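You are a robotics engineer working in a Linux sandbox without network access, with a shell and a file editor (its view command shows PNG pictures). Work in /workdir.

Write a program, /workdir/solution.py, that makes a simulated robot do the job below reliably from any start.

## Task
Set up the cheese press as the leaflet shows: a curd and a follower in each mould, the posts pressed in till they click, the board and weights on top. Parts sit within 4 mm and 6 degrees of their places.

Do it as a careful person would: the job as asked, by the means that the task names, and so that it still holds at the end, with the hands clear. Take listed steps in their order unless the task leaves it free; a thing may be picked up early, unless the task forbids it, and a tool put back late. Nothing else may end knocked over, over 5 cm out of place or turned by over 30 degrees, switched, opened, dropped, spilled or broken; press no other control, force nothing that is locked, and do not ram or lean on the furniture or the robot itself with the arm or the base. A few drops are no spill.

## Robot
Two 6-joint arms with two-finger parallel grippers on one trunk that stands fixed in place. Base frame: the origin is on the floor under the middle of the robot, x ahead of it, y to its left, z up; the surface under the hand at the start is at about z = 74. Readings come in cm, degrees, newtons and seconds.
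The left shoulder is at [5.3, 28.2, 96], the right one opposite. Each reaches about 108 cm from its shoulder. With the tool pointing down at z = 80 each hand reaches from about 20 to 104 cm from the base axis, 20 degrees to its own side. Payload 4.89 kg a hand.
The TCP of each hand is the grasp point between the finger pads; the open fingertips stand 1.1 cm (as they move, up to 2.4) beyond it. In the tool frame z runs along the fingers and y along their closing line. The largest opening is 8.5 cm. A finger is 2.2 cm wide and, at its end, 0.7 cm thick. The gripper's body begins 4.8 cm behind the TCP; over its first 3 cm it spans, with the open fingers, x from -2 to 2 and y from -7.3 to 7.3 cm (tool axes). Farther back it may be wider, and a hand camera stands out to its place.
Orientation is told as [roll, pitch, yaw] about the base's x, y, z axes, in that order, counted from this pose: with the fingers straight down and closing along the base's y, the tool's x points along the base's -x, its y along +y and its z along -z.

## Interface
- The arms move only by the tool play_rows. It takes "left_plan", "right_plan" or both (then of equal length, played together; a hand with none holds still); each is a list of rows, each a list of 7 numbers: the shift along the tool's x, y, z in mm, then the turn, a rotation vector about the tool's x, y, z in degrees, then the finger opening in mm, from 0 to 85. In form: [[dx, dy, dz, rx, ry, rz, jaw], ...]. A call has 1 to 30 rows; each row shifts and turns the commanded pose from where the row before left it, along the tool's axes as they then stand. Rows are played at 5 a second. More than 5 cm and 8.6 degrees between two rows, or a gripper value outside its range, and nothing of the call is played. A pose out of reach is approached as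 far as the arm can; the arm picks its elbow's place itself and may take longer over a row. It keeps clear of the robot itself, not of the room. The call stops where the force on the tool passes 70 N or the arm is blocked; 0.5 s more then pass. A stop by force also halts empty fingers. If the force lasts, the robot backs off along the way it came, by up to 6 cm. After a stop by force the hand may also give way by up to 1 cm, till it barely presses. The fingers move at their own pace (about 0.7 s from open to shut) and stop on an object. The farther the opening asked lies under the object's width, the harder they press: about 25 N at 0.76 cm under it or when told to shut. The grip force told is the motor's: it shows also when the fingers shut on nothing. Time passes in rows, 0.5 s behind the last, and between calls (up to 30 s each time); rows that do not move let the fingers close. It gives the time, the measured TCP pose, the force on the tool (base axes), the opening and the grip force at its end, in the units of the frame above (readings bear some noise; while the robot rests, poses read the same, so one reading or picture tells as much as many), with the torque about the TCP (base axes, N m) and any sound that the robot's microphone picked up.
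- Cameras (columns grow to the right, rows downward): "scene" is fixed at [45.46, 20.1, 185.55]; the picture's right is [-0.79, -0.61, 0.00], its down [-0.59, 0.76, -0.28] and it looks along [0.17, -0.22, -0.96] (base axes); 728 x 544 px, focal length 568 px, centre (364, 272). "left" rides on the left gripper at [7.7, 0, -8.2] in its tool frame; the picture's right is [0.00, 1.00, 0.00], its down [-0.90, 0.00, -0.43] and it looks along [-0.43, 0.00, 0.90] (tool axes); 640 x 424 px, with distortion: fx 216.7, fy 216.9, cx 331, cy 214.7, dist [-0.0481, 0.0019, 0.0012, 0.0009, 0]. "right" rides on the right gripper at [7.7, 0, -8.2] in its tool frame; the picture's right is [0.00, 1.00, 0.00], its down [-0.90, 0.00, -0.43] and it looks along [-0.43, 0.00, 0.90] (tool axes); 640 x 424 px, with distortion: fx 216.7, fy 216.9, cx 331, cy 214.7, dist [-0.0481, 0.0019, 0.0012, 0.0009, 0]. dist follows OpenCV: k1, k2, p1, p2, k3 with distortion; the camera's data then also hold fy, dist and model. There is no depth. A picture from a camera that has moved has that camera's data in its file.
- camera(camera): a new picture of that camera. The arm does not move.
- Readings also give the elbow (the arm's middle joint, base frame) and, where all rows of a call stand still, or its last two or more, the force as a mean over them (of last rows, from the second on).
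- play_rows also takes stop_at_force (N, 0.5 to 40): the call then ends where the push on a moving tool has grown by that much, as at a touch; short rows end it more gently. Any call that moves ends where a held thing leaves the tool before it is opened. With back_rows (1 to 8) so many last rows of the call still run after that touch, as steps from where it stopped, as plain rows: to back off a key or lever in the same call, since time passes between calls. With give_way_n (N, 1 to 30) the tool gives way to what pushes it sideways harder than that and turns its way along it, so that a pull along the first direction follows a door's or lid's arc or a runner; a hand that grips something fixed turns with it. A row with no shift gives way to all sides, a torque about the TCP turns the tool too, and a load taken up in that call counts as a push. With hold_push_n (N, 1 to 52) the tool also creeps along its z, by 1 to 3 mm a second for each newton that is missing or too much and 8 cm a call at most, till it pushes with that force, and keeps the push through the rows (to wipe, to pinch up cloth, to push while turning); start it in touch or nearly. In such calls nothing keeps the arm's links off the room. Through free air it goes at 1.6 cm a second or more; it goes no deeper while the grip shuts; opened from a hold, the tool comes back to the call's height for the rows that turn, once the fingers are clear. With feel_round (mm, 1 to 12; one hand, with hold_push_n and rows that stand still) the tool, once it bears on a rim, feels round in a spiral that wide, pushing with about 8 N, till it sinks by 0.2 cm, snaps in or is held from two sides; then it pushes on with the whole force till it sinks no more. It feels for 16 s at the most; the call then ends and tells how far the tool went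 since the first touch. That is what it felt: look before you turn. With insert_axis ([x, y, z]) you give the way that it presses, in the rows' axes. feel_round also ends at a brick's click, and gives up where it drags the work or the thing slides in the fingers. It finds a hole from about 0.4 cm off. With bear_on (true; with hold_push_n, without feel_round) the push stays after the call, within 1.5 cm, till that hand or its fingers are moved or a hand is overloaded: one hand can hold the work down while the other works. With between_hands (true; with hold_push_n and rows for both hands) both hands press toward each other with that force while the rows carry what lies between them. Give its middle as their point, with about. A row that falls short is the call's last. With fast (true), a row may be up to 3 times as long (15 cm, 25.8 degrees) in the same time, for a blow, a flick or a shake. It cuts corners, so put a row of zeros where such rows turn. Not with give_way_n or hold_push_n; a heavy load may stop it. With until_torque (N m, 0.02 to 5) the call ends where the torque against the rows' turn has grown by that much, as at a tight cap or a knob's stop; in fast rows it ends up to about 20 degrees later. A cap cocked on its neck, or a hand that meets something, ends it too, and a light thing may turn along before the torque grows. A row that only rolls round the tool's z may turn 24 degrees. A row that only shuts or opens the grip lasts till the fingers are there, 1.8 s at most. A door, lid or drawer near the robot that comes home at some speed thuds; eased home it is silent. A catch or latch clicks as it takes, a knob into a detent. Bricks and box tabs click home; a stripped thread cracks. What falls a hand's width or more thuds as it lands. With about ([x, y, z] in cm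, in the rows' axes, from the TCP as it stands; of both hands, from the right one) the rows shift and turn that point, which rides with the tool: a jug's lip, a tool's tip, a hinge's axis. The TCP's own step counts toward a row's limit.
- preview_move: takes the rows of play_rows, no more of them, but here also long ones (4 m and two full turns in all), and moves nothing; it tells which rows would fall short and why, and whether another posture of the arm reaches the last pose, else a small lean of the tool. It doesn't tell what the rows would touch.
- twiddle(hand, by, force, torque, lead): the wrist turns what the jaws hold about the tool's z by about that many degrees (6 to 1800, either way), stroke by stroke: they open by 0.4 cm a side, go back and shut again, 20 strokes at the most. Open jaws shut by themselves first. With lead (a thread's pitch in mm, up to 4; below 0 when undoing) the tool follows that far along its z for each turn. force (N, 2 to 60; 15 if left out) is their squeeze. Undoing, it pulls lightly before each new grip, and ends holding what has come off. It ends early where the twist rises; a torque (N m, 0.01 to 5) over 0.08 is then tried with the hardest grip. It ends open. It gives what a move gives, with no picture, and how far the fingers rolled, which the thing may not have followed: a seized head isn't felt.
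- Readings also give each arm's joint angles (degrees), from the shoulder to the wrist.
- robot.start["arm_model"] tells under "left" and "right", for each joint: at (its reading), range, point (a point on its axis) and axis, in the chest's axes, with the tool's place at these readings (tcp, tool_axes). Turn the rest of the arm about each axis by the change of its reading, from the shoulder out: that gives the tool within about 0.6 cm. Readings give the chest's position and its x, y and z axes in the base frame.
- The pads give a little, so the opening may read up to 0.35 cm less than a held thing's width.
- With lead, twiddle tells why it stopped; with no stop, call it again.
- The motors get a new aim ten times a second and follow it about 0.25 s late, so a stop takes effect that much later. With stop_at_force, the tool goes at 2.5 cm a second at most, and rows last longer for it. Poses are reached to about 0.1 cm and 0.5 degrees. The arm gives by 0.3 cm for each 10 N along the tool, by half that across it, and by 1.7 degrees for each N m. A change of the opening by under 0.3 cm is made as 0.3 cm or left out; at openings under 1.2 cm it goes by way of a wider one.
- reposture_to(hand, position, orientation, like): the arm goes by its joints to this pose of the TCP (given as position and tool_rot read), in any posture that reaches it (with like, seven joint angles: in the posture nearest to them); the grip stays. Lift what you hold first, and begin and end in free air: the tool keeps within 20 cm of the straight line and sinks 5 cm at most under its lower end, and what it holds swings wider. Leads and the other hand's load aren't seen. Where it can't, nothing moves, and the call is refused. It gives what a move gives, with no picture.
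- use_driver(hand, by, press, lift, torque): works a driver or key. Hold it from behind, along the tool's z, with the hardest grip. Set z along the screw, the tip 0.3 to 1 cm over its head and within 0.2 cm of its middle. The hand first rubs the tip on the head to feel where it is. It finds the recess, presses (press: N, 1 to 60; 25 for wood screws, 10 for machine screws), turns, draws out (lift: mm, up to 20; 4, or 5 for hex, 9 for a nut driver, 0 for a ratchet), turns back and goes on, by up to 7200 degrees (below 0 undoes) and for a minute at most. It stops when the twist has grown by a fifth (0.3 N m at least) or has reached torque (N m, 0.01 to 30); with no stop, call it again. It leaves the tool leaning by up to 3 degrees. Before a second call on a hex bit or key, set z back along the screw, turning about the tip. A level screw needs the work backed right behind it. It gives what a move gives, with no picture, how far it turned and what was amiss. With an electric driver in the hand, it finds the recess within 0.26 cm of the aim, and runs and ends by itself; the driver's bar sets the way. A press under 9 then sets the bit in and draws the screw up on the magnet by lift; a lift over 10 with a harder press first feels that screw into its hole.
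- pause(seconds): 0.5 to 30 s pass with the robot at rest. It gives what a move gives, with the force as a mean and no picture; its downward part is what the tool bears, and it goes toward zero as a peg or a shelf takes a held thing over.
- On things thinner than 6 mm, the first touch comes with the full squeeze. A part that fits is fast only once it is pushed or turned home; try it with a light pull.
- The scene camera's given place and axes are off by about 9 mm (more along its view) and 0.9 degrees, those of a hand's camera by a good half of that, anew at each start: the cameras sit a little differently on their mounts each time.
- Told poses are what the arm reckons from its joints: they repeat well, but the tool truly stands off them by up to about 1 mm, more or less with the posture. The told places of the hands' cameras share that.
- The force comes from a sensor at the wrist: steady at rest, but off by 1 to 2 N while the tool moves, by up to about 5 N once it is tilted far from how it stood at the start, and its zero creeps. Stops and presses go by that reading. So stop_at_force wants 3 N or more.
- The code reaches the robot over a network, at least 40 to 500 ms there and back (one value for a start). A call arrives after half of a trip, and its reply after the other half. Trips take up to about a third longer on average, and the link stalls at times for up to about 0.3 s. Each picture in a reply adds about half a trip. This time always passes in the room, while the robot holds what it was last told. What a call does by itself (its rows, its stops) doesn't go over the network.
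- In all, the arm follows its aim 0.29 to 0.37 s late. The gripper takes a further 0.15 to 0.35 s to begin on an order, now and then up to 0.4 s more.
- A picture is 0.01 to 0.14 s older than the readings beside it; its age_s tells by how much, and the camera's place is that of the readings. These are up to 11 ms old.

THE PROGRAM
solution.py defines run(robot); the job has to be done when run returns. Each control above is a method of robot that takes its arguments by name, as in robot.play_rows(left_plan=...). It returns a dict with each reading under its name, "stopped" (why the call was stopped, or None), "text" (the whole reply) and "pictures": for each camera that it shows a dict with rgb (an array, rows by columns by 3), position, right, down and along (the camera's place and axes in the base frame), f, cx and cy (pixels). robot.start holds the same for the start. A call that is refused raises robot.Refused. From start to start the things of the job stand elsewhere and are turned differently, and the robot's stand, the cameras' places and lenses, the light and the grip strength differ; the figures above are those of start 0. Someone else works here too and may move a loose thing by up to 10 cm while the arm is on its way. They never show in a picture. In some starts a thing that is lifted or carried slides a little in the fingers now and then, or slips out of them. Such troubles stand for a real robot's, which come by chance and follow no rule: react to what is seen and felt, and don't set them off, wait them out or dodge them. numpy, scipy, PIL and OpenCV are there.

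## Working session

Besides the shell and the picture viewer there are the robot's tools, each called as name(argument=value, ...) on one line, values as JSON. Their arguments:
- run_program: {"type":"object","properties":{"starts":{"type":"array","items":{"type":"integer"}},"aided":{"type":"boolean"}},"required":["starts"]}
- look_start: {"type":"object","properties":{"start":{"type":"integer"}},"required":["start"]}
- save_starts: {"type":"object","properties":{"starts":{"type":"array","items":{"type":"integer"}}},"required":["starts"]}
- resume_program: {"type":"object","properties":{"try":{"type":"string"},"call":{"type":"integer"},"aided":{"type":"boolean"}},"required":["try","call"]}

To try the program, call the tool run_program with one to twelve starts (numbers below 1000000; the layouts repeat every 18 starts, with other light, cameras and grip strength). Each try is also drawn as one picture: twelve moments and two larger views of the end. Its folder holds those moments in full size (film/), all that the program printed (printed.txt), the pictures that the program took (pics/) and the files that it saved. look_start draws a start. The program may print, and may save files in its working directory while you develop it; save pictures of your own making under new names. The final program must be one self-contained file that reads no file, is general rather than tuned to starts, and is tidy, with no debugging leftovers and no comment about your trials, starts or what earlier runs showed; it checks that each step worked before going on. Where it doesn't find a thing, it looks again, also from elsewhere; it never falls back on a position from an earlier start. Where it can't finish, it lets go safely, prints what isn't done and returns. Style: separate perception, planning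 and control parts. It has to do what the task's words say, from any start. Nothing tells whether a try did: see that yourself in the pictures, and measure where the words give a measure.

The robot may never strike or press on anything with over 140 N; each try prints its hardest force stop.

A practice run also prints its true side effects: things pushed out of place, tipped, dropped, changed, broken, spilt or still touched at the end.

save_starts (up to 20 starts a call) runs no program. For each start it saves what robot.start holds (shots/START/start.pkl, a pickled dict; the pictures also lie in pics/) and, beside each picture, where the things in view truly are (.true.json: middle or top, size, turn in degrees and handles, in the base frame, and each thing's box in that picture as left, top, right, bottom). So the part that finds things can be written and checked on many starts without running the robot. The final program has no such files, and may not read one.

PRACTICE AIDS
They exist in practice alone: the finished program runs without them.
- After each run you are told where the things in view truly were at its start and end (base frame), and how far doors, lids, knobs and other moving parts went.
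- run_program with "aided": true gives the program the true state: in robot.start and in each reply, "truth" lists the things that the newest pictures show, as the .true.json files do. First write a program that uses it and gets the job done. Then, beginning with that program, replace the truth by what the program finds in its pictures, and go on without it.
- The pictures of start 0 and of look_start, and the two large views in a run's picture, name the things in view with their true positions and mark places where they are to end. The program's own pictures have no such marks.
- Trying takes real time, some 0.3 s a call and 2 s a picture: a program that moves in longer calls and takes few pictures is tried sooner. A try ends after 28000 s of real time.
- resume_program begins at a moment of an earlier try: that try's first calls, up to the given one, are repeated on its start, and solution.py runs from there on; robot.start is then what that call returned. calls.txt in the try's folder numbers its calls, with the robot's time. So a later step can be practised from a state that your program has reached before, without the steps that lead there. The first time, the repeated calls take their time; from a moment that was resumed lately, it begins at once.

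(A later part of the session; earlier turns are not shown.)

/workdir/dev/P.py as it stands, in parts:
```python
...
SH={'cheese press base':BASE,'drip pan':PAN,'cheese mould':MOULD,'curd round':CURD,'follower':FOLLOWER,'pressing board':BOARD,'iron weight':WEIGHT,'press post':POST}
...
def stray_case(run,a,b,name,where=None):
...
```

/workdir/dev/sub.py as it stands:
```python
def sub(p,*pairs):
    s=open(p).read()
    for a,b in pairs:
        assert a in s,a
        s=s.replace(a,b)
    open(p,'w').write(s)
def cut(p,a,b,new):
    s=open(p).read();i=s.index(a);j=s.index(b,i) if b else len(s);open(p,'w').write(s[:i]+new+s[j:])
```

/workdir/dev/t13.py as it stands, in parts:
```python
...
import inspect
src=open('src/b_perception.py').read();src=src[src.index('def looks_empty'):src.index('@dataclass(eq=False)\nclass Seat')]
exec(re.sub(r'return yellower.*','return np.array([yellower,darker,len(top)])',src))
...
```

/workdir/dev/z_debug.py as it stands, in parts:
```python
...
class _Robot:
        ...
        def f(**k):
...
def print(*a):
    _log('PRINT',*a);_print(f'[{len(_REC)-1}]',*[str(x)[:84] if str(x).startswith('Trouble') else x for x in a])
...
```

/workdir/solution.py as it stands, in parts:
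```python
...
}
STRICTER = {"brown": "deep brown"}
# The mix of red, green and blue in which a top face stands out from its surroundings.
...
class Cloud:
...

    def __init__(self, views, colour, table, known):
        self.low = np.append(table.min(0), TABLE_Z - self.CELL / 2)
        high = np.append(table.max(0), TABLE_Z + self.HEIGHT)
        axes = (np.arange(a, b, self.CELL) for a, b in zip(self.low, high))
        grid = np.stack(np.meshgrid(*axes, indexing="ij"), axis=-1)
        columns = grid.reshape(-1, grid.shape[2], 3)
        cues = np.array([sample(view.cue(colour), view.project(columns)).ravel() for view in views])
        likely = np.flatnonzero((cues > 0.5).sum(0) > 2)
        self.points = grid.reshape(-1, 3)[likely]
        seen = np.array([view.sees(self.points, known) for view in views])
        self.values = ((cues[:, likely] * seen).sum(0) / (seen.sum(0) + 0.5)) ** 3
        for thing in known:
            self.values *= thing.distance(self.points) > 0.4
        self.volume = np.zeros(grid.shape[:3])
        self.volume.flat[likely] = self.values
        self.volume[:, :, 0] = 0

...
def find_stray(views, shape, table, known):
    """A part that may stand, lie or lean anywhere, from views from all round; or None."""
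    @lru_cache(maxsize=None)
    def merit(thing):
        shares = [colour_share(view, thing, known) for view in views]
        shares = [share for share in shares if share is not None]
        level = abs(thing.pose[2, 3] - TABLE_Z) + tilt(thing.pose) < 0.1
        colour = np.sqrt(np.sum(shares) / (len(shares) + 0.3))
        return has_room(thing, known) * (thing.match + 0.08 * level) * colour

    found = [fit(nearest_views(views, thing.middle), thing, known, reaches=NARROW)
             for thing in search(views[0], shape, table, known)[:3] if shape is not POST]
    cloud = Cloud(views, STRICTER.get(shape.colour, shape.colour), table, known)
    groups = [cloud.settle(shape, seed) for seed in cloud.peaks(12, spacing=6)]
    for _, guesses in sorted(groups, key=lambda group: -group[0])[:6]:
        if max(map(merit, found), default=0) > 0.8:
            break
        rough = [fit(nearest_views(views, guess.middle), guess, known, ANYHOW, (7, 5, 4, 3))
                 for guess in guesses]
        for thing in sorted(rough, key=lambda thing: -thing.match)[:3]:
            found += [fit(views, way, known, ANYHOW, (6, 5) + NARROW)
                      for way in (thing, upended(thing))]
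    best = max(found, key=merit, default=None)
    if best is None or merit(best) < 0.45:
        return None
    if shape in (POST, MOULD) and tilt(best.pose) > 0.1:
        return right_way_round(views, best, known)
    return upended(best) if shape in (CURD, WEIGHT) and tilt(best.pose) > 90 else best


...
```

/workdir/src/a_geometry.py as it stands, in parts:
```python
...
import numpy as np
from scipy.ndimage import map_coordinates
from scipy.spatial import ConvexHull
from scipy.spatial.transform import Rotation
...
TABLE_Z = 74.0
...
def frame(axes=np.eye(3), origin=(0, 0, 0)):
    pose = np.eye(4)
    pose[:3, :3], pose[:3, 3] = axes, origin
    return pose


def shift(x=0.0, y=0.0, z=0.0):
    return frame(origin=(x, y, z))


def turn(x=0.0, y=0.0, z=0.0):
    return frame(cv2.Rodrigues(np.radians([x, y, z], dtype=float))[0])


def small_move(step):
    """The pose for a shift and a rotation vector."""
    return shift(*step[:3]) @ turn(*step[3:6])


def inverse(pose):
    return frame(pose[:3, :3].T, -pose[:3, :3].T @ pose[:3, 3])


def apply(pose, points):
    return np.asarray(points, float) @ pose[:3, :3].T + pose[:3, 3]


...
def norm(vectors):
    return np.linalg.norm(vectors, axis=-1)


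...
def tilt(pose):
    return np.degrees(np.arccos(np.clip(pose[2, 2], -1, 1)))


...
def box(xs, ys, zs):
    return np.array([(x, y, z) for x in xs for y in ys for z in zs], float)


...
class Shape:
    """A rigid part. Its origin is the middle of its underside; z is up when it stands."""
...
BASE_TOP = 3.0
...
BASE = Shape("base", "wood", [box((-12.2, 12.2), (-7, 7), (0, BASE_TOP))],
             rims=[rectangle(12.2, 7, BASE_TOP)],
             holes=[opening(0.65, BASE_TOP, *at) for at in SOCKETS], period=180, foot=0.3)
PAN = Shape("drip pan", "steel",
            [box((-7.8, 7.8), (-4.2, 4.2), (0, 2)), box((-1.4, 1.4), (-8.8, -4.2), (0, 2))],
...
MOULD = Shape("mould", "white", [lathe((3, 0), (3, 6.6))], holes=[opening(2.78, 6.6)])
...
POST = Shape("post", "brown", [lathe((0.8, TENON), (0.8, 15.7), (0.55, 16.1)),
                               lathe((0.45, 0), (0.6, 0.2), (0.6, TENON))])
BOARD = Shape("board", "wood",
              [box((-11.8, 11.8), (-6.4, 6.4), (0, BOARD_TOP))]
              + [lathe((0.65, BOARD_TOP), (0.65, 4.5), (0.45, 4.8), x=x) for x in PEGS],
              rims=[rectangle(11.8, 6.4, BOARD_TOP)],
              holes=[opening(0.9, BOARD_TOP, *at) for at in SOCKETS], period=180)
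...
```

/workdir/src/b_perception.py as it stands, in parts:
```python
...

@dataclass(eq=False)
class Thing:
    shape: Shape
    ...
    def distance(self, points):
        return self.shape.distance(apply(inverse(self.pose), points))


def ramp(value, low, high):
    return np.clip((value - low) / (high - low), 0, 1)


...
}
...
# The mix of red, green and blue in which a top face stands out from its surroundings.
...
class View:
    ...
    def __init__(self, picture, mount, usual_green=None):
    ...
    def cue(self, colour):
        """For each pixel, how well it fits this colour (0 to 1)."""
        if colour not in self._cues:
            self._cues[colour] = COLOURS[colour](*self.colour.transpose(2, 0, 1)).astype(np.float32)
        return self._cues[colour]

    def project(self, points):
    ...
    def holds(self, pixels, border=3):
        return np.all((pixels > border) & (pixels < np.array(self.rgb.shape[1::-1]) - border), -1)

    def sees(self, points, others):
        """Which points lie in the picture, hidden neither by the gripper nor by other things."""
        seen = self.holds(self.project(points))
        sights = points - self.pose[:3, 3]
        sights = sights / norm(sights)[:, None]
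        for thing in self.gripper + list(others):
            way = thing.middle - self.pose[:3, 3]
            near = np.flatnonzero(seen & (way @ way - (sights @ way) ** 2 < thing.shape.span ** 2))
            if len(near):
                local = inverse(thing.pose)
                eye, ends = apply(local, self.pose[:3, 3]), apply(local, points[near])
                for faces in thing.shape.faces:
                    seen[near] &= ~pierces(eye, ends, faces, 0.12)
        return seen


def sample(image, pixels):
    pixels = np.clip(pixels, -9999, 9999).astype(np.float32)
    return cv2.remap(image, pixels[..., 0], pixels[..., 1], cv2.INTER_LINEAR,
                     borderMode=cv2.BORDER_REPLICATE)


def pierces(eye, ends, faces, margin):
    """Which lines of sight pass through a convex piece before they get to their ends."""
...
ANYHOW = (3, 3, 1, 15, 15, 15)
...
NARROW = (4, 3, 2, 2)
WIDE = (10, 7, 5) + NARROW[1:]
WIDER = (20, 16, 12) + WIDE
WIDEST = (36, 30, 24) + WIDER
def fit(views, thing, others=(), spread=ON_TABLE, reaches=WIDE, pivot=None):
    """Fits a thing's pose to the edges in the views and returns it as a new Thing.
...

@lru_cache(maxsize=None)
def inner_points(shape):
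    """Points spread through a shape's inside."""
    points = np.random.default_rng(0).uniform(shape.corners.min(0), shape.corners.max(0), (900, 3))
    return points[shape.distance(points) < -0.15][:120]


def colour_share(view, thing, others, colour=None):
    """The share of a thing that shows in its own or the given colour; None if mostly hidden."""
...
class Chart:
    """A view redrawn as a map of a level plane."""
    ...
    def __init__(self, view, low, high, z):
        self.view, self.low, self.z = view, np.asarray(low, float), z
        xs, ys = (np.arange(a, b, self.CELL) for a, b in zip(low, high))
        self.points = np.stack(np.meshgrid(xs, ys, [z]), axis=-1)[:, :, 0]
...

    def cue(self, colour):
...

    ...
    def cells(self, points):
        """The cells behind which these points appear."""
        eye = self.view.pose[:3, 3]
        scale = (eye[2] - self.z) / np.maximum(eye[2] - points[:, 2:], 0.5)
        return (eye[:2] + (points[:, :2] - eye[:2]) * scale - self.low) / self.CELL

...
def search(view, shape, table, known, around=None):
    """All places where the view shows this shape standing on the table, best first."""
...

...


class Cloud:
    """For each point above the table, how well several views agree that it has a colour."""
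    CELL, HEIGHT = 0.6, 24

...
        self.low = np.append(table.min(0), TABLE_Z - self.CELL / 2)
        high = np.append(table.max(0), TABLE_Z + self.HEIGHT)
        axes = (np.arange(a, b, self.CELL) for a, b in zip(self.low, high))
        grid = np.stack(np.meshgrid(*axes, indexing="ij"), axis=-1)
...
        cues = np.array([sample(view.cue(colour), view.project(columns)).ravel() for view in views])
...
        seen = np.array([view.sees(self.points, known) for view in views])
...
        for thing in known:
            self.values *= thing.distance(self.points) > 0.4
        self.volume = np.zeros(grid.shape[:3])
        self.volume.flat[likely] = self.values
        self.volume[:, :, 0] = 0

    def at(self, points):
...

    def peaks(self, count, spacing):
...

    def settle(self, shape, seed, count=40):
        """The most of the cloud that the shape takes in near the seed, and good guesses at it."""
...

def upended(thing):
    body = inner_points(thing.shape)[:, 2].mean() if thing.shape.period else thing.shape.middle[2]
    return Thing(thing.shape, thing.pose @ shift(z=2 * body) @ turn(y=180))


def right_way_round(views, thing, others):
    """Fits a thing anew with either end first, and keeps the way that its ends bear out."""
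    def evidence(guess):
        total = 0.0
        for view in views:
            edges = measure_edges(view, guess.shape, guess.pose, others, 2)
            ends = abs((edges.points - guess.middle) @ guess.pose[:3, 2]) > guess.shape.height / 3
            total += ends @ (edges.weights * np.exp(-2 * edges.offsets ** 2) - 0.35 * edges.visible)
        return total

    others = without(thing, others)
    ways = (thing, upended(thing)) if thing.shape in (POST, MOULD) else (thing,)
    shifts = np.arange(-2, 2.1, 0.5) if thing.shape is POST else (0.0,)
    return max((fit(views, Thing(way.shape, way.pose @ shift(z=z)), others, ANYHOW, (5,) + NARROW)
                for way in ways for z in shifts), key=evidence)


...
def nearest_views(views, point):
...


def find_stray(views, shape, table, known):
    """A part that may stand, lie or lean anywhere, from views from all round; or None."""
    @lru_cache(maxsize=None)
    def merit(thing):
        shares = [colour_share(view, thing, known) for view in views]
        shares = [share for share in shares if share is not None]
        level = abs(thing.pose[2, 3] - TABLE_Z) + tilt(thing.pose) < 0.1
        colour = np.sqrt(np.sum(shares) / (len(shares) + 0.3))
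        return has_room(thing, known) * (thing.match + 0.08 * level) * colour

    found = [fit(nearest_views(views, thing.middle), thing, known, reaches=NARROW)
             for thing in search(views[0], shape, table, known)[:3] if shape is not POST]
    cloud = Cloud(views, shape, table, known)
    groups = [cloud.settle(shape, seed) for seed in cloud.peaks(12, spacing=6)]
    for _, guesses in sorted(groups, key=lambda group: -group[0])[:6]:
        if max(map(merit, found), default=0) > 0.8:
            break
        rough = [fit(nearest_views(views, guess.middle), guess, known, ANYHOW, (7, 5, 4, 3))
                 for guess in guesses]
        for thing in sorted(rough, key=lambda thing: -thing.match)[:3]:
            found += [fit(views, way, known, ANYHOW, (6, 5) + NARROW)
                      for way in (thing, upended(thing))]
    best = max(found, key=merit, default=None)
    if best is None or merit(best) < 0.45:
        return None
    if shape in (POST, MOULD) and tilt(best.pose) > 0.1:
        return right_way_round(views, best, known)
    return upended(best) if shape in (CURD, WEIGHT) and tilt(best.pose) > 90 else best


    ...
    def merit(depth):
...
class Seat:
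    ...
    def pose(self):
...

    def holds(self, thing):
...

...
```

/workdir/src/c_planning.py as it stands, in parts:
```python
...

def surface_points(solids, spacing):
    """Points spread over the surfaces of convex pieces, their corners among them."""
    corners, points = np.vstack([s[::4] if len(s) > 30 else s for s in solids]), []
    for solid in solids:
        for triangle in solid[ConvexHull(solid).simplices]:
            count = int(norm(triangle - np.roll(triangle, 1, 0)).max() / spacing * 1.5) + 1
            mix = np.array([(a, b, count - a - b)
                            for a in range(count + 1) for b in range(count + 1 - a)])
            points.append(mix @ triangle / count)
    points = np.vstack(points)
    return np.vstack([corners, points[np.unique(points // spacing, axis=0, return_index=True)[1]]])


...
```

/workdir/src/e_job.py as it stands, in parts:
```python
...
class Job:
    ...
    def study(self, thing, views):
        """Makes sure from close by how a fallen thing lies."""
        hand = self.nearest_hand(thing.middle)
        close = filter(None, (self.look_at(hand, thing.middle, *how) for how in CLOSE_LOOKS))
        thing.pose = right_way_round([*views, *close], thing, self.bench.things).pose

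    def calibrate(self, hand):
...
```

View /workdir/runs/010_start9/film.png

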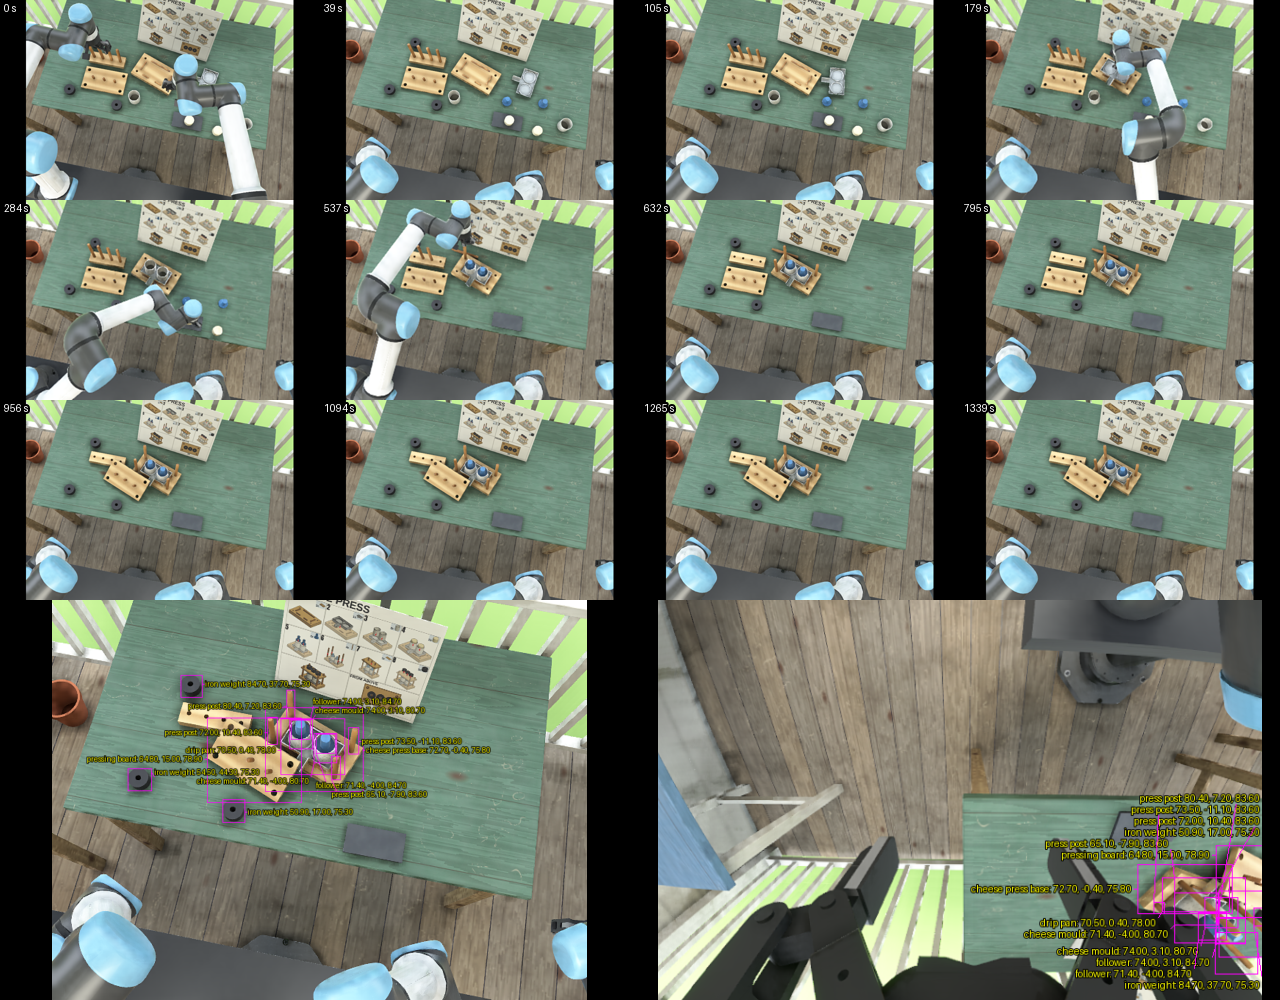

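```bash
cd /workdir && cat > /tmp/e.py <<'E'
exec(open('dev/sub.py').read())
p='src/b_perception.py'
cut(p,'    def __init__(self, views, colour, table, known):','        for thing in known:\n            self.values','''    def __init__(self, views, shape, table, known):
        self.low = np.append(table.min(0), TABLE_Z - self.CELL / 2)
        high = np.append(table.max(0), TABLE_Z + self.HEIGHT)
        axes = (np.arange(a, b, self.CELL) for a, b in zip(self.low, high))
        grid = np.stack(np.meshgrid(*axes, indexing="ij"), axis=-1)
        columns, colour = grid.reshape(-1, grid.shape[2], 3), STRICTER.get(shape, shape.colour)
        cues = np.array([sample(view.cue(colour), view.project(columns)).ravel() for view in views])
        likely = np.flatnonzero((cues > 0.5).sum(0) > 1)
        self.points, cues = grid.reshape(-1, 3)[likely], cues[:, likely]
        alike = [thing for thing in known if thing.shape.colour == shape.colour]
        seen = np.array([view.sees(self.points, known) for view in views])
        telling = np.array([stands_out(view, self.points, table, alike) for view in views])
        support, denial = (seen * cues * telling).sum(0), (seen * (1 - cues)).sum(0)
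        self.values = (support / (support + denial + 0.5)) ** 3
''')
sub(p,('class Cloud:','''def stands_out(view, points, table, alike):
    """Which points are seen against the table, and not against one of these things."""
    eye = view.pose[:3, 3]
    behind = eye + (points - eye) * (eye[2] - TABLE_Z) / np.maximum(eye[2] - points[:, 2:], 0.5)
    sides = ConvexHull(table).equations
    return ((behind[:, :2] @ sides[:, :2].T + sides[:, 2]).max(1) < 0) & view.sees(behind, alike)


class Cloud:'''),('STRICTER = {"brown": "deep brown"}','STRICTER = {POST: "deep brown"}'),("Cloud(views, STRICTER.get(shape.colour, shape.colour), table","Cloud(views, shape, table"))
E
python /tmp/e.py; cat > dev/t21.py <<'E'
exec(open('dev/P.py').read())
for c in sys.argv[1:]:
    run,a,b,name,*w=c.split(':');views,table,known,t=stray_case(run,int(a),int(b),name,list(map(float,w)) or None);sh=SH[t['name']];print(t)
    print([(f.middle,f.match) for f in search(views[0],sh,table,known)[:3]])
    c=Cloud(views,sh,table,known)
    for s,g in sorted([c.settle(sh,p) for p in c.peaks(12,6)],key=lambda g:-g[0])[:4]:
        print('%.2f'%s,g[0].middle,round(tilt(g[0].pose)))
        for R in((7,5,4,3),(16,12,9,7,5,4,3)):
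            r=sorted([fit(nearest_views(views,x.middle),x,known,ANYHOW,R) for x in g],key=lambda x:-x.match)[:3];print('    ',*[f'{x.middle} t{tilt(x.pose):.0f} m{x.match:.2f}' for x in r])
E
python dev/t21.py 010_start9:438:460:board 010_start9:215:236:post
```

```text
{'name': 'pressing board', 'centre': [64.8, 15.0, 78.9], 'size': [23.6, 12.8, 4.8], 'yaw': -112.0, 'tilt': 25, 'foot_top_z': [74.0, 83.8]}
[(array([65.92, 14.75, 76.4 ]), np.float64(0.5669085503847576))]
0.61 [65.78 13.75 78.74] 111
     [66.07  8.73 81.36] t106 m0.36 [63.25 15.37 77.82] t89 m0.24 [65.2  13.78 78.87] t30 m0.14
     [65.04  8.35 81.52] t96 m0.35 [63.29 15.18 77.32] t88 m0.26 [65.11 13.8  78.92] t30 m0.15
0.61 [65.7  13.94 78.65] 113
     [63.48 15.37 77.43] t90 m0.15 [63.76 14.39 78.77] t31 m0.15 [64.01 14.97 78.2 ] t21 m0.13
     [65.31  8.72 81.47] t117 m0.50 [63.31 15.09 77.18] t89 m0.25 [64.18 14.55 78.7 ] t28 m0.21
0.60 [65.77 13.95 78.57] 115
     [65.78 14.45 79.51] t90 m0.25 [65.19 10.15 79.79] t115 m0.22 [62.49 16.59 85.12] t97 m0.21
     [65.68 14.71 79.52] t89 m0.41 [65.08 10.19 79.8 ] t115 m0.22 [63.45 14.15 80.82] t119 m0.20
0.60 [65.71 13.86 78.47] 115
     [61.01 12.55 82.25] t63 m0.19 [ 85.89 -11.05  83.41] t96 m0.18 [ 89.69 -17.58  78.16] t104 m0.16
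     [ 90.1  -17.43  78.25] t106 m0.22 [ 85.9  -10.82  82.91] t92 m0.21 [61.14 12.52 82.1 ] t62 m0.19
{'name': 'press post', 'centre': [84.3, 8.5, 74.8], 'size': [1.6, 1.6, 16.1], 'yaw': -8.0, 'tilt': 90, 'foot_top_z': [73.8, 75.8]}
[]
0.17 [84.24  9.13 74.74] 90
     [84.24  8.48 74.81] t90 m0.90 [84.22  8.32 74.82] t90 m0.82 [84.24  8.48 74.82] t91 m0.79
     [84.23  8.42 74.82] t90 m0.90 [84.23  8.42 74.82] t90 m0.90 [84.22  8.33 74.81] t90 m0.82
0.15 [83.84  6.53 74.74] 88
     [84.01  6.89 74.73] t92 m0.69 [83.72  4.9  74.73] t89 m0.61 [83.55  3.59 74.4 ] t81 m0.52
     [84.17  8.   74.76] t92 m0.84 [83.85  5.71 74.66] t88 m0.65 [83.66  4.35 74.42] t84 m0.59
0.06 [62.94 25.32 82.58] 147
     [63.49 23.9  79.58] t29 m0.24 [62.99 22.8  80.73] t77 m0.23 [62.94 24.68 81.59] t34 m0.20
     [63.5  24.21 79.49] t26 m0.31 [62.99 24.39 81.32] t33 m0.25 [62.99 22.78 80.77] t77 m0.23
0.06 [67.68  0.5  78.19] 91
     [67.12  0.85 77.15] t108 m0.39 [67.88  0.55 78.28] t91 m0.33 [66.74 -4.03 78.2 ] t98 m0.25
     [67.07  0.51 77.38] t111 m0.45 [67.92  0.03 78.01] t93 m0.29 [69.46  4.98 78.12] t125 m0.28
```

```bash
cd /workdir && cat > /tmp/t.py <<'E'
exec(open('dev/P.py').read())
views,table,known,t=stray_case('010_start9',438,460,'board')
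g=search(views[0],BOARD,table,known)[0];nv=nearest_views(views,g.middle);R=[]
for a,b in product((-25,0,25),repeat=2):
    x=Thing(BOARD,shift(z=2.5)@g.pose@turn(a,b));f=fit(nv,x,known,ANYHOW,WIDER);R.append(f);print(a,b,f.middle,round(tilt(f.pose)),round(f.match,2))
T=max(R,key=lambda f:f.match);c=Cloud(views,BOARD,table,known);print(c.at(apply(T.pose,inner_points(BOARD))).mean(),[colour_share(v,T,known) for v in views])
rng=np.random.default_rng(0)
for s in(.5,1,1.5,2):
  for RR in((16,12,9,7,5,4,3),WIDER,WIDEST):
    t0=time.time();print(s,len(RR),np.mean([fit(nv,Thing(BOARD,T.pose@small_move(rng.normal(0,s,6)*[1,1,1,8,8,5])),known,ANYHOW,RR).match>.6 for _ in range(20)]),round((time.time()-t0)/20,2))
E
python /tmp/t.py
```

```text
-25 -25 [64.53 14.1  78.12] 33 0.22
-25 0 [64.73 14.95 78.88] 25 0.93
-25 25 [65.07 15.53 78.7 ] 27 0.23
0 -25 [65.33 14.01 78.73] 23 0.14
0 0 [64.99 14.85 78.65] 21 0.55
0 25 [66.22 15.91 79.09] 21 0.23
25 -25 [66.31 13.46 78.48] 33 0.18
25 0 [66.25 14.67 79.11] 9 0.25
25 25 [66.98 15.47 78.96] 32 0.21
0.46944643864014785 [0.9997471570968628, None, None, None, 0.5476016998291016, 0.999972939491272, None, None, 1.0]
0.5 7 1.0 0.24
0.5 9 0.9 0.31
0.5 12 1.0 0.46
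1 7 0.25 0.24
1 9 0.55 0.29
1 12 0.95 0.46
1.5 7 0.0 0.24
1.5 9 0.35 0.31
1.5 12 0.5 0.45
2 7 0.0 0.23
2 9 0.0 0.27
2 12 0.15 0.43
```

```bash
cd /workdir && cat > /tmp/e.py <<'E'
exec(open('dev/sub.py').read())
p='src/b_perception.py'
s=open('src/c_planning.py').read();i=s.index('def surface_points');j=s.index('@lru_cache',i);sp=s[i:j];open('src/c_planning.py','w').write(s[:i]+s[j:])
sub('src/a_geometry.py',('@dataclass(eq=False)\nclass Shape',sp+'@dataclass(eq=False)\nclass Shape'),('from scipy.ndimage import map_coordinates\n',''))
cut(p,'def stands_out','def upended','''def evidence(view, points, shape, table, known):
    """How much a view speaks for a new thing of this shape at each point, and how much against.

    Its colour says nothing before the floor, the leaflet or a known thing that looks alike.
    """
    eye, sides = view.pose[:3, 3], ConvexHull(table).equations
    behind = eye + (points - eye) * (eye[2] - TABLE_Z) / np.maximum(eye[2] - points[:, 2:], 0.5)
    alike = [thing for thing in known if thing.shape.colour in (shape.colour, "paper")]
    unlike = [thing for thing in known if thing not in alike and thing.shape is not BASE]
    telling = ((behind[:, :2] @ sides[:, :2].T + sides[:, 2]).max(1) < 0) & (
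        ~view.hidden(behind, alike) | (view.hidden(behind, unlike) & (shape is BOARD)))
    pixels = np.rint(view.project(points)).astype(int)
    seen = view.sees(points, known)
    cue = view.cue(STRICTER.get(shape, shape.colour))[pixels[:, 1] * seen, pixels[:, 0] * seen]
    return seen * cue * telling, seen * (1 - cue)


def likely_places(views, shape, table, known, count=10):
    """Points above the table at which the views agree best on something new of a shape's colour."""
    low, high = np.append(table.min(0), TABLE_Z + 0.8), np.append(table.max(0), TABLE_Z + 24)
    grid = np.stack(np.meshgrid(*map(np.arange, low, high, [0.6] * 3), indexing="ij"), axis=-1)
    columns, colour = grid.reshape(-1, grid.shape[2], 3), STRICTER.get(shape, shape.colour)
    votes = sum(sample(view.cue(colour), view.project(columns)) > 0.5 for view in views)
    points = columns[votes > 1]
    support, denial = np.sum([evidence(view, points, shape, table, known) for view in views], 0)
    values = support / (support + denial + 1)
    for thing in known:
        values *= thing.distance(points) > 0.4
    for _ in range(count):
        if values.max(initial=0) > 0.4:
            place = points[values.argmax()]
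            values *= norm(points - place) > max(5, shape.span)
            yield place


@lru_cache(maxsize=None)
def skin(shape):
    """Points spread over a shape's surface, counted from its middle, and their normals."""
    area = sum(ConvexHull(solid).area for solid in shape.solids)
    points = surface_points(shape.solids, np.sqrt(area / 220))
    normals = np.stack([shape.distance(points + step) - shape.distance(points - step)
                        for step in 0.1 * np.eye(3)], axis=1)
    return points - shape.middle, normals / np.maximum(norm(normals), 0.1)[:, None]


def cover(views, shape, place, table, known, count=32):
    """Poses near a place in which a shape covers most of what is new in the views, best first."""
    charts = [Chart(view, place[:2] - 2.5 * shape.span, place[:2] + 2.5 * shape.span, place[2])
              for view in views]
    gains = [np.subtract(*evidence(chart.view, chart.points.reshape(-1, 3), shape, table, known))
             .reshape(chart.seen.shape).astype(np.float32) for chart in charts]

    def covered(turns, middles):
        points, normals = (part @ turns.swapaxes(1, 2) for part in skin(shape))
        points, total = points + middles[:, None], 0.0
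        for chart, gain in zip(charts, gains):
            sights = chart.view.pose[:3, 3] - middles
            facing = np.maximum(normals @ (sights / norm(sights)[:, None])[..., None], 0)[..., 0]
            total += (facing * sample(gain, chart.cells(points))).mean(1)
        return total - 0.3 * np.maximum(TABLE_Z - points[..., 2].min(1), 0)

    random, tries = np.random.default_rng(0), np.linspace(0, 1, 10)
    turns, middles = Rotation.random(count, random_state=0).as_matrix(), np.tile(place, (count, 1))
    for size in np.geomspace(0.5 * shape.span, 0.15, 45):
        steps = (random.normal(0, size, (count, len(tries), 6)) * tries[:, None]).reshape(-1, 6)
        nudges = Rotation.from_rotvec(steps[:, 3:] * 1.5 / shape.span).as_matrix()
        turns = nudges @ turns.repeat(len(tries), axis=0)
        middles = middles.repeat(len(tries), axis=0) + steps[:, :3]
        scores = covered(turns, middles)
        best = scores.reshape(count, -1).argmax(1) + np.arange(count) * len(tries)
        turns, middles, scores = turns[best], middles[best], scores[best]
    return [Thing(shape, frame(turns[k], middles[k]) @ shift(*-shape.middle), scores[k])
            for k in np.argsort(-scores)]


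''')
sub(p,('''        scale = (eye[2] - self.z) / np.maximum(eye[2] - points[:, 2:], 0.5)
        return (eye[:2] + (points[:, :2] - eye[:2])''','''        scale = (eye[2] - self.z) / np.maximum(eye[2] - points[..., 2:], 0.5)
        return (eye[:2] + (points[..., :2] - eye[:2])'''),("    def evidence(guess):","    def agreement(guess):"),("key=evidence)","key=agreement)"))
cut(p,'    def sees(self','def sample(','''    def hidden(self, points, things):
        """Which points lie behind or in any of the things."""
        eye, hidden = self.pose[:3, 3], np.zeros(len(points), bool)
        sights = (points - eye) / norm(points - eye)[:, None]
        for thing in things:
            way = thing.middle - eye
            near = ~hidden & (way @ way - (sights @ way) ** 2 < thing.shape.span ** 2)
            if near.any():
                start, ends = (apply(inverse(thing.pose), at) for at in (eye, points[near]))
                hidden[near] = np.any([pierces(start, ends, faces, 0.12)
                                       for faces in thing.shape.faces], axis=0)
        return hidden

    def sees(self, points, others):
        """Which points lie in the picture, hidden neither by the gripper nor by other things."""
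        seen = self.holds(self.project(points))
        seen[seen] = ~self.hidden(points[seen], [*self.gripper, *others])
        return seen


''')
cut(p,'    cloud = Cloud(','    best = max(found','''    groups = [cover(nearest_views(views, place), shape, place, table, known)[:12]
              for place in likely_places(views, shape, table, known)]
    for guesses in sorted(groups, key=lambda guesses: -guesses[0].match)[:4]:
        if max(map(merit, found), default=0) > 0.8:
            break
        guesses = [upended(guess) if shape.rims and tilt(guess.pose) > 90 else guess
                   for guess in guesses]
        rough = [fit(nearest_views(views, guess.middle), guess, known, ANYHOW) for guess in guesses]
        for thing in sorted(rough, key=lambda thing: -thing.match)[:3]:
            found += [fit(views, way, known, ANYHOW, (6, 5) + NARROW)
                      for way in (thing, upended(thing))]
''')
E
python /tmp/e.py; cat > dev/t21.py <<'E'
exec(open('dev/P.py').read())
import resource
for c in sys.argv[1:]:
    run,a,b,name,*w=c.split(':');views,table,known,t=stray_case(run,int(a),int(b),name,list(map(float,w)) or None);sh=SH[t['name']];print(c,t['centre'],t['tilt'])
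    t0=time.time();P=list(likely_places(views,sh,table,known));t1=time.time();G=sorted([cover(nearest_views(views,p),sh,p,table,known) for p in P],key=lambda g:-g[0].match);print('  ',len(P),round(t1-t0),round(time.time()-t1),resource.getrusage(0).ru_maxrss//1000)
    for g in G[:3]:
        print('    ',*[f'{x.middle} t{tilt(x.pose):.0f} s{x.match:.2f}' for x in g[:9:4]])
E
export OMP_NUM_THREADS=1;python dev/t21.py 010_start9:438:460:board 010_start9:215:236:post 009_start1:175:197:follower 007_start6:318:337:post 010_start9:41:63:pan 009_start6:411:433:weight:65.9:-1
```

```text
010_start9:438:460:board [64.8, 15.0, 78.9] 25
   10 10 11 823
     [69.39 16.11 77.71] t4 s0.78 [66.65 14.03 76.31] t151 s0.75 [66.27 14.85 76.64] t150 s0.73
     [65.08 16.28 77.08] t3 s0.78 [66.12 14.24 76.71] t149 s0.71 [65.51 15.31 78.13] t6 s0.58
     [65.24 15.6  77.87] t11 s0.77 [64.1  13.32 77.68] t138 s0.51 [64.29 14.94 80.21] t147 s0.47
010_start9:215:236:post [84.3, 8.5, 74.8] 90
   10 1 11 823
     [72.93 -1.23 76.59] t95 s0.08 [72.53 -0.77 76.9 ] t90 s0.07 [72.98 -1.39 80.23] t120 s0.07
     [80.7   3.44 76.54] t101 s0.06 [79.48  4.91 79.06] t123 s0.04 [74.53 -3.79 80.09] t68 s0.00
     [79.35  3.99 77.96] t115 s0.05 [78.95  4.17 76.59] t104 s0.04 [77.41  7.89 94.04] t60 s0.01
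009_start1:175:197:follower [85.8, -20.5, 76.0] 106
   5 1 4 823
     [ 85.79 -20.48  76.01] t105 s1.00 [ 85.74 -20.48  76.08] t107 s0.94 [ 85.71 -20.51  76.02] t106 s0.92
     [ 85.74 -20.49  76.03] t106 s0.99 [ 85.79 -20.53  76.02] t105 s0.98 [ 85.73 -20.49  76.04] t104 s0.97
     [ 85.81 -20.41  75.98] t106 s0.98 [ 84.22 -20.53  77.53] t18 s0.93 [ 84.36 -20.75  77.45] t16 s0.92
007_start6:318:337:post [100.1, 28.4, 81.3] 58
   10 1 12 823
     [100.39  28.49  81.31] t62 s0.17 [100.38  28.44  81.14] t120 s0.06 [109.39  28.64  81.23] t35 s0.00
     [79.32  2.72 76.68] t95 s0.16 [78.9   2.51 77.75] t86 s0.13 [79.21  2.48 75.85] t83 s0.11
     [78.95  2.41 76.27] t82 s0.16 [82.44  3.25 75.69] t85 s0.11 [83.06  1.39 76.41] t102 s0.09
010_start9:41:63:pan [72.8, -21.2, 75.0] 0
   10 12 7 1400
     [ 73.22 -23.86  75.7 ] t176 s1.13 [ 73.01 -23.88  76.24] t171 s1.04 [ 72.89 -23.69  75.15] t1 s0.79
     [ 73.34 -23.55  75.13] t179 s1.12 [ 73.38 -24.21  75.41] t175 s1.06 [ 72.49 -23.1   75.26] t178 s0.84
     [ 73.08 -23.81  76.71] t169 s0.95 [ 71.53 -22.3   75.31] t178 s0.57 [ 73.06 -23.07  76.87] t25 s0.50
009_start6:411:433:weight:65.9:-1 [65.9, -1.2, 75.3] 0
   10 6 7 1400
     [65.82 -1.21 75.41] t1 s0.79 [65.78 -1.08 75.83] t10 s0.76 [65.88 -1.38 76.12] t162 s0.73
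     [65.83 -1.11 75.42] t1 s0.78 [65.86 -1.22 75.55] t176 s0.73 [65.89 -1.15 75.82] t170 s0.72
     [65.85 -1.2  75.47] t2 s0.78 [65.83 -1.16 75.74] t8 s0.76 [65.84 -1.14 76.21] t20 s0.74
```

```bash
cd /workdir && cat > /tmp/e.py <<'E'
exec(open('dev/sub.py').read())
p='src/b_perception.py'
sub('src/a_geometry.py',('PAN = Shape(','RAILS = Shape("rails", "brown", [box((-8.7, 8.7), (-5.2, 5.2), (BASE_TOP, BASE_TOP + 0.7))])\nPAN = Shape('))
sub(p,('''    grid = np.stack(np.meshgrid(*map(np.arange, low, high, [0.6] * 3), indexing="ij"), axis=-1)
''','''    cell = 0.6 if shape is POST else 1.0
    grid = np.stack(np.meshgrid(*map(np.arange, low, high, [cell] * 3), indexing="ij"), axis=-1)
'''),('''    points = columns[votes > 1]
''','''    points = columns[votes > 1]
    for thing in known:
        near = norm(points - thing.middle) < thing.shape.span
        points = np.vstack([points[~near], points[near][thing.distance(points[near]) > 0.4]])
'''),('''    for thing in known:
        values *= thing.distance(points) > 0.4
''',''),
('''    gains = [np.subtract(*evidence(chart.view, chart.points.reshape(-1, 3), shape, table, known))
             .reshape(chart.seen.shape).astype(np.float32) for chart in charts]

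    def covered(turns, middles):''','''    maps = [np.float32(evidence(chart.view, chart.points.reshape(-1, 3), shape, table, known))
            .reshape(2, *chart.seen.shape) for chart in charts]

    def covered(turns, middles, blur):'''),
('''        for chart, gain in zip(charts, gains):
''','''        for chart, (support, denial) in zip(charts, maps):
            gain = cv2.GaussianBlur(support - ramp(blur, 0.5, 0.1) * denial, (0, 0),
                                    blur / chart.CELL)
'''),("covered(turns, middles)\n","covered(turns, middles, size / 3)\n"),
("return total - 0.3 * np.maximum(TABLE_Z - points[..., 2].min(1), 0)","return total - 0.05 * np.maximum(TABLE_Z - blur - points[..., 2].min(1), 0)"))
cut(p,'    found = [fit(nearest_views(views, thing.middle), thing, known, reaches=NARROW)','    if shape in (POST, MOULD) and tilt','''    def best_of(guesses):
        """Fits the guesses in the nearest views and the best few, either way up, in all."""
        guesses = [upended(guess) if shape.rims and tilt(guess.pose) > 90 else guess
                   for guess in guesses]
        rough = [fit(nearest_views(views, guess.middle), guess, known, ANYHOW,
                     WIDER if shape.rims else WIDE) for guess in guesses]
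        return max((fit(views, way, known, ANYHOW, (6, 5) + NARROW)
                    for thing in sorted(rough, key=lambda thing: -thing.match)[:3]
                    for way in (thing, upended(thing))), key=merit)

    known = known + [Thing(RAILS, thing.pose) for thing in known
                     if thing.shape is BASE and shape is POST]
    found = [fit(nearest_views(views, thing.middle), thing, known, reaches=NARROW)
             for thing in search(views[0], shape, table, known)[:3] if shape is not POST]
    if max(map(merit, found), default=0) < 0.8:
        groups = [cover(nearest_views(views, place), shape, place, table, known)[:12]
                  for place in likely_places(views, shape, table, known)]
        groups = sorted(groups, key=lambda guesses: -guesses[0].match)[:3]
        random = np.random.default_rng(0)
        for guesses in groups + [None] * 8 * bool(groups or found):
            if max(map(merit, found), default=0) > 0.75:
                break
            leads = sorted(found, key=merit)[-3:]
            found.append(best_of(guesses or [shaken(lead, random) for lead in leads * 4]))
    best = max(found, key=merit, default=None)
    if best is None or merit(best) < 0.45:
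        return None
''')
sub(p,('def right_way_round','''def shaken(thing, random):
    step = small_move(random.normal(0, [0.12 * thing.shape.span] * 3 + [15, 15, 8]))
    return Thing(thing.shape, shift(*thing.middle) @ step @ shift(*-thing.middle) @ thing.pose)


def right_way_round'''))
sub('src/e_job.py',('''        thing.pose = right_way_round([*views, *close], thing, self.bench.things).pose
''','''        found = right_way_round([*views, *close], thing, self.bench.things)
        thing.pose = found.pose
        if found.refuted:
            self.bench.things.remove(thing)
'''))
E
python /tmp/e.py; sed -i '$d' dev/t20.py; export OMP_NUM_THREADS=1;(python dev/t21.py 010_start9:438:460:board 010_start9:215:236:post 007_start6:318:337:post 009_start14:417:439:post 010_start9:41:63:pan >/tmp/a.txt 2>&1 & python dev/t20.py 010_start9:438:460:board 010_start9:469:486:board 010_start9:215:236:post 007_start6:318:337:post 009_start14:417:439:post 009_start1:498:520:post 009_start1:175:197:follower; wait; cat /tmp/a.txt)
```

```text
010_start9:438:460:board [64.8, 15.0, 78.9] 25 (array([64.73, 14.94, 78.88]), 25, 0.93) 19
010_start9:469:486:board [64.8, 15.0, 78.9] 25 (array([64.72, 14.93, 78.84]), 25, 0.94) 19
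010_start9:215:236:post [84.3, 8.5, 74.8] 90 (array([84.25,  8.44, 74.81]), 90, 0.87) 34
007_start6:318:337:post [100.1, 28.4, 81.3] 58 (array([100.  ,  28.17,  81.47]), 122, 0.81) 29
009_start14:417:439:post [77.5, -0.1, 75.6] 96 (array([77.54, -0.05, 75.61]), 96, 0.95) 20
009_start1:498:520:post [90.3, 37.6, 76.5] 104 (array([90.27, 37.5 , 76.6 ]), 103, 0.91) 32
009_start1:175:197:follower [85.8, -20.5, 76.0] 106 (array([ 85.79, -20.48,  76.08]), 106, 0.98) 7
010_start9:438:460:board [64.8, 15.0, 78.9] 25
   10 1 12 340
     [64.33 15.58 77.71] t5 s0.83 [66.31 14.45 75.34] t154 s0.78 [66.38 14.23 75.77] t155 s0.77
     [68.32 15.31 74.27] t0 s0.82 [66.26 14.35 75.63] t154 s0.77 [63.83 11.65 76.47] t1 s0.76
     [67.4  13.33 76.08] t0 s0.80 [66.26 14.31 75.62] t156 s0.79 [66.71 14.48 75.58] t153 s0.78
010_start9:215:236:post [84.3, 8.5, 74.8] 90
   10 1 13 340
     [84.25  8.47 74.43] t90 s0.13 [84.17  8.52 74.58] t90 s0.06 [83.99  8.77 74.85] t92 s0.02
     [70.42 -1.89 76.61] t101 s0.10 [71.83 -1.84 77.37] t93 s0.07 [67.61 -2.35 76.5 ] t102 s-0.01
     [63.3  25.91 75.99] t80 s0.08 [63.4  25.95 76.04] t80 s0.04 [63.27 25.98 76.02] t81 s0.01
007_start6:318:337:post [100.1, 28.4, 81.3] 58
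   10 1 14 340
     [76.82  5.84 76.76] t104 s0.24 [76.46  2.63 76.58] t92 s0.20 [77.03  6.24 77.72] t83 s0.12
     [76.91  6.09 78.23] t90 s0.23 [76.77  6.45 78.74] t101 s0.12 [76.28  6.86 77.75] t88 s0.09
     [76.42  2.5  76.95] t90 s0.21 [77.99 -0.26 77.07] t73 s0.05 [79.94 -2.08 76.09] t100 s0.04
009_start14:417:439:post [77.5, -0.1, 75.6] 96
   10 1 13 340
     [77.52  0.03 75.72] t98 s0.72 [77.44  0.1  75.44] t96 s0.67 [77.23  0.75 75.05] t90 s0.63
     [77.33  0.47 75.28] t85 s0.63 [77.4   0.17 74.97] t90 s0.57 [77.45  0.24 74.88] t92 s0.55
     [77.51  3.93 76.09] t86 s0.62 [77.55  4.44 75.23] t91 s0.31 [77.72 10.02 76.21] t94 s0.29
010_start9:41:63:pan [72.8, -21.2, 75.0] 0
   10 1 9 417
     [ 73.45 -23.57  75.17] t178 s1.14 [ 73.15 -23.82  75.6 ] t176 s1.12 [ 74.29 -23.24  75.01] t1 s0.88
     [ 73.33 -23.64  75.26] t177 s1.14 [ 73.38 -23.6   75.17] t177 s1.13 [ 73.45 -24.24  75.28] t172 s1.07
     [ 73.35 -23.7   75.24] t176 s1.13 [ 73.42 -23.73  75.01] t179 s1.11 [ 73.34 -23.39  75.05] t3 s0.90
```

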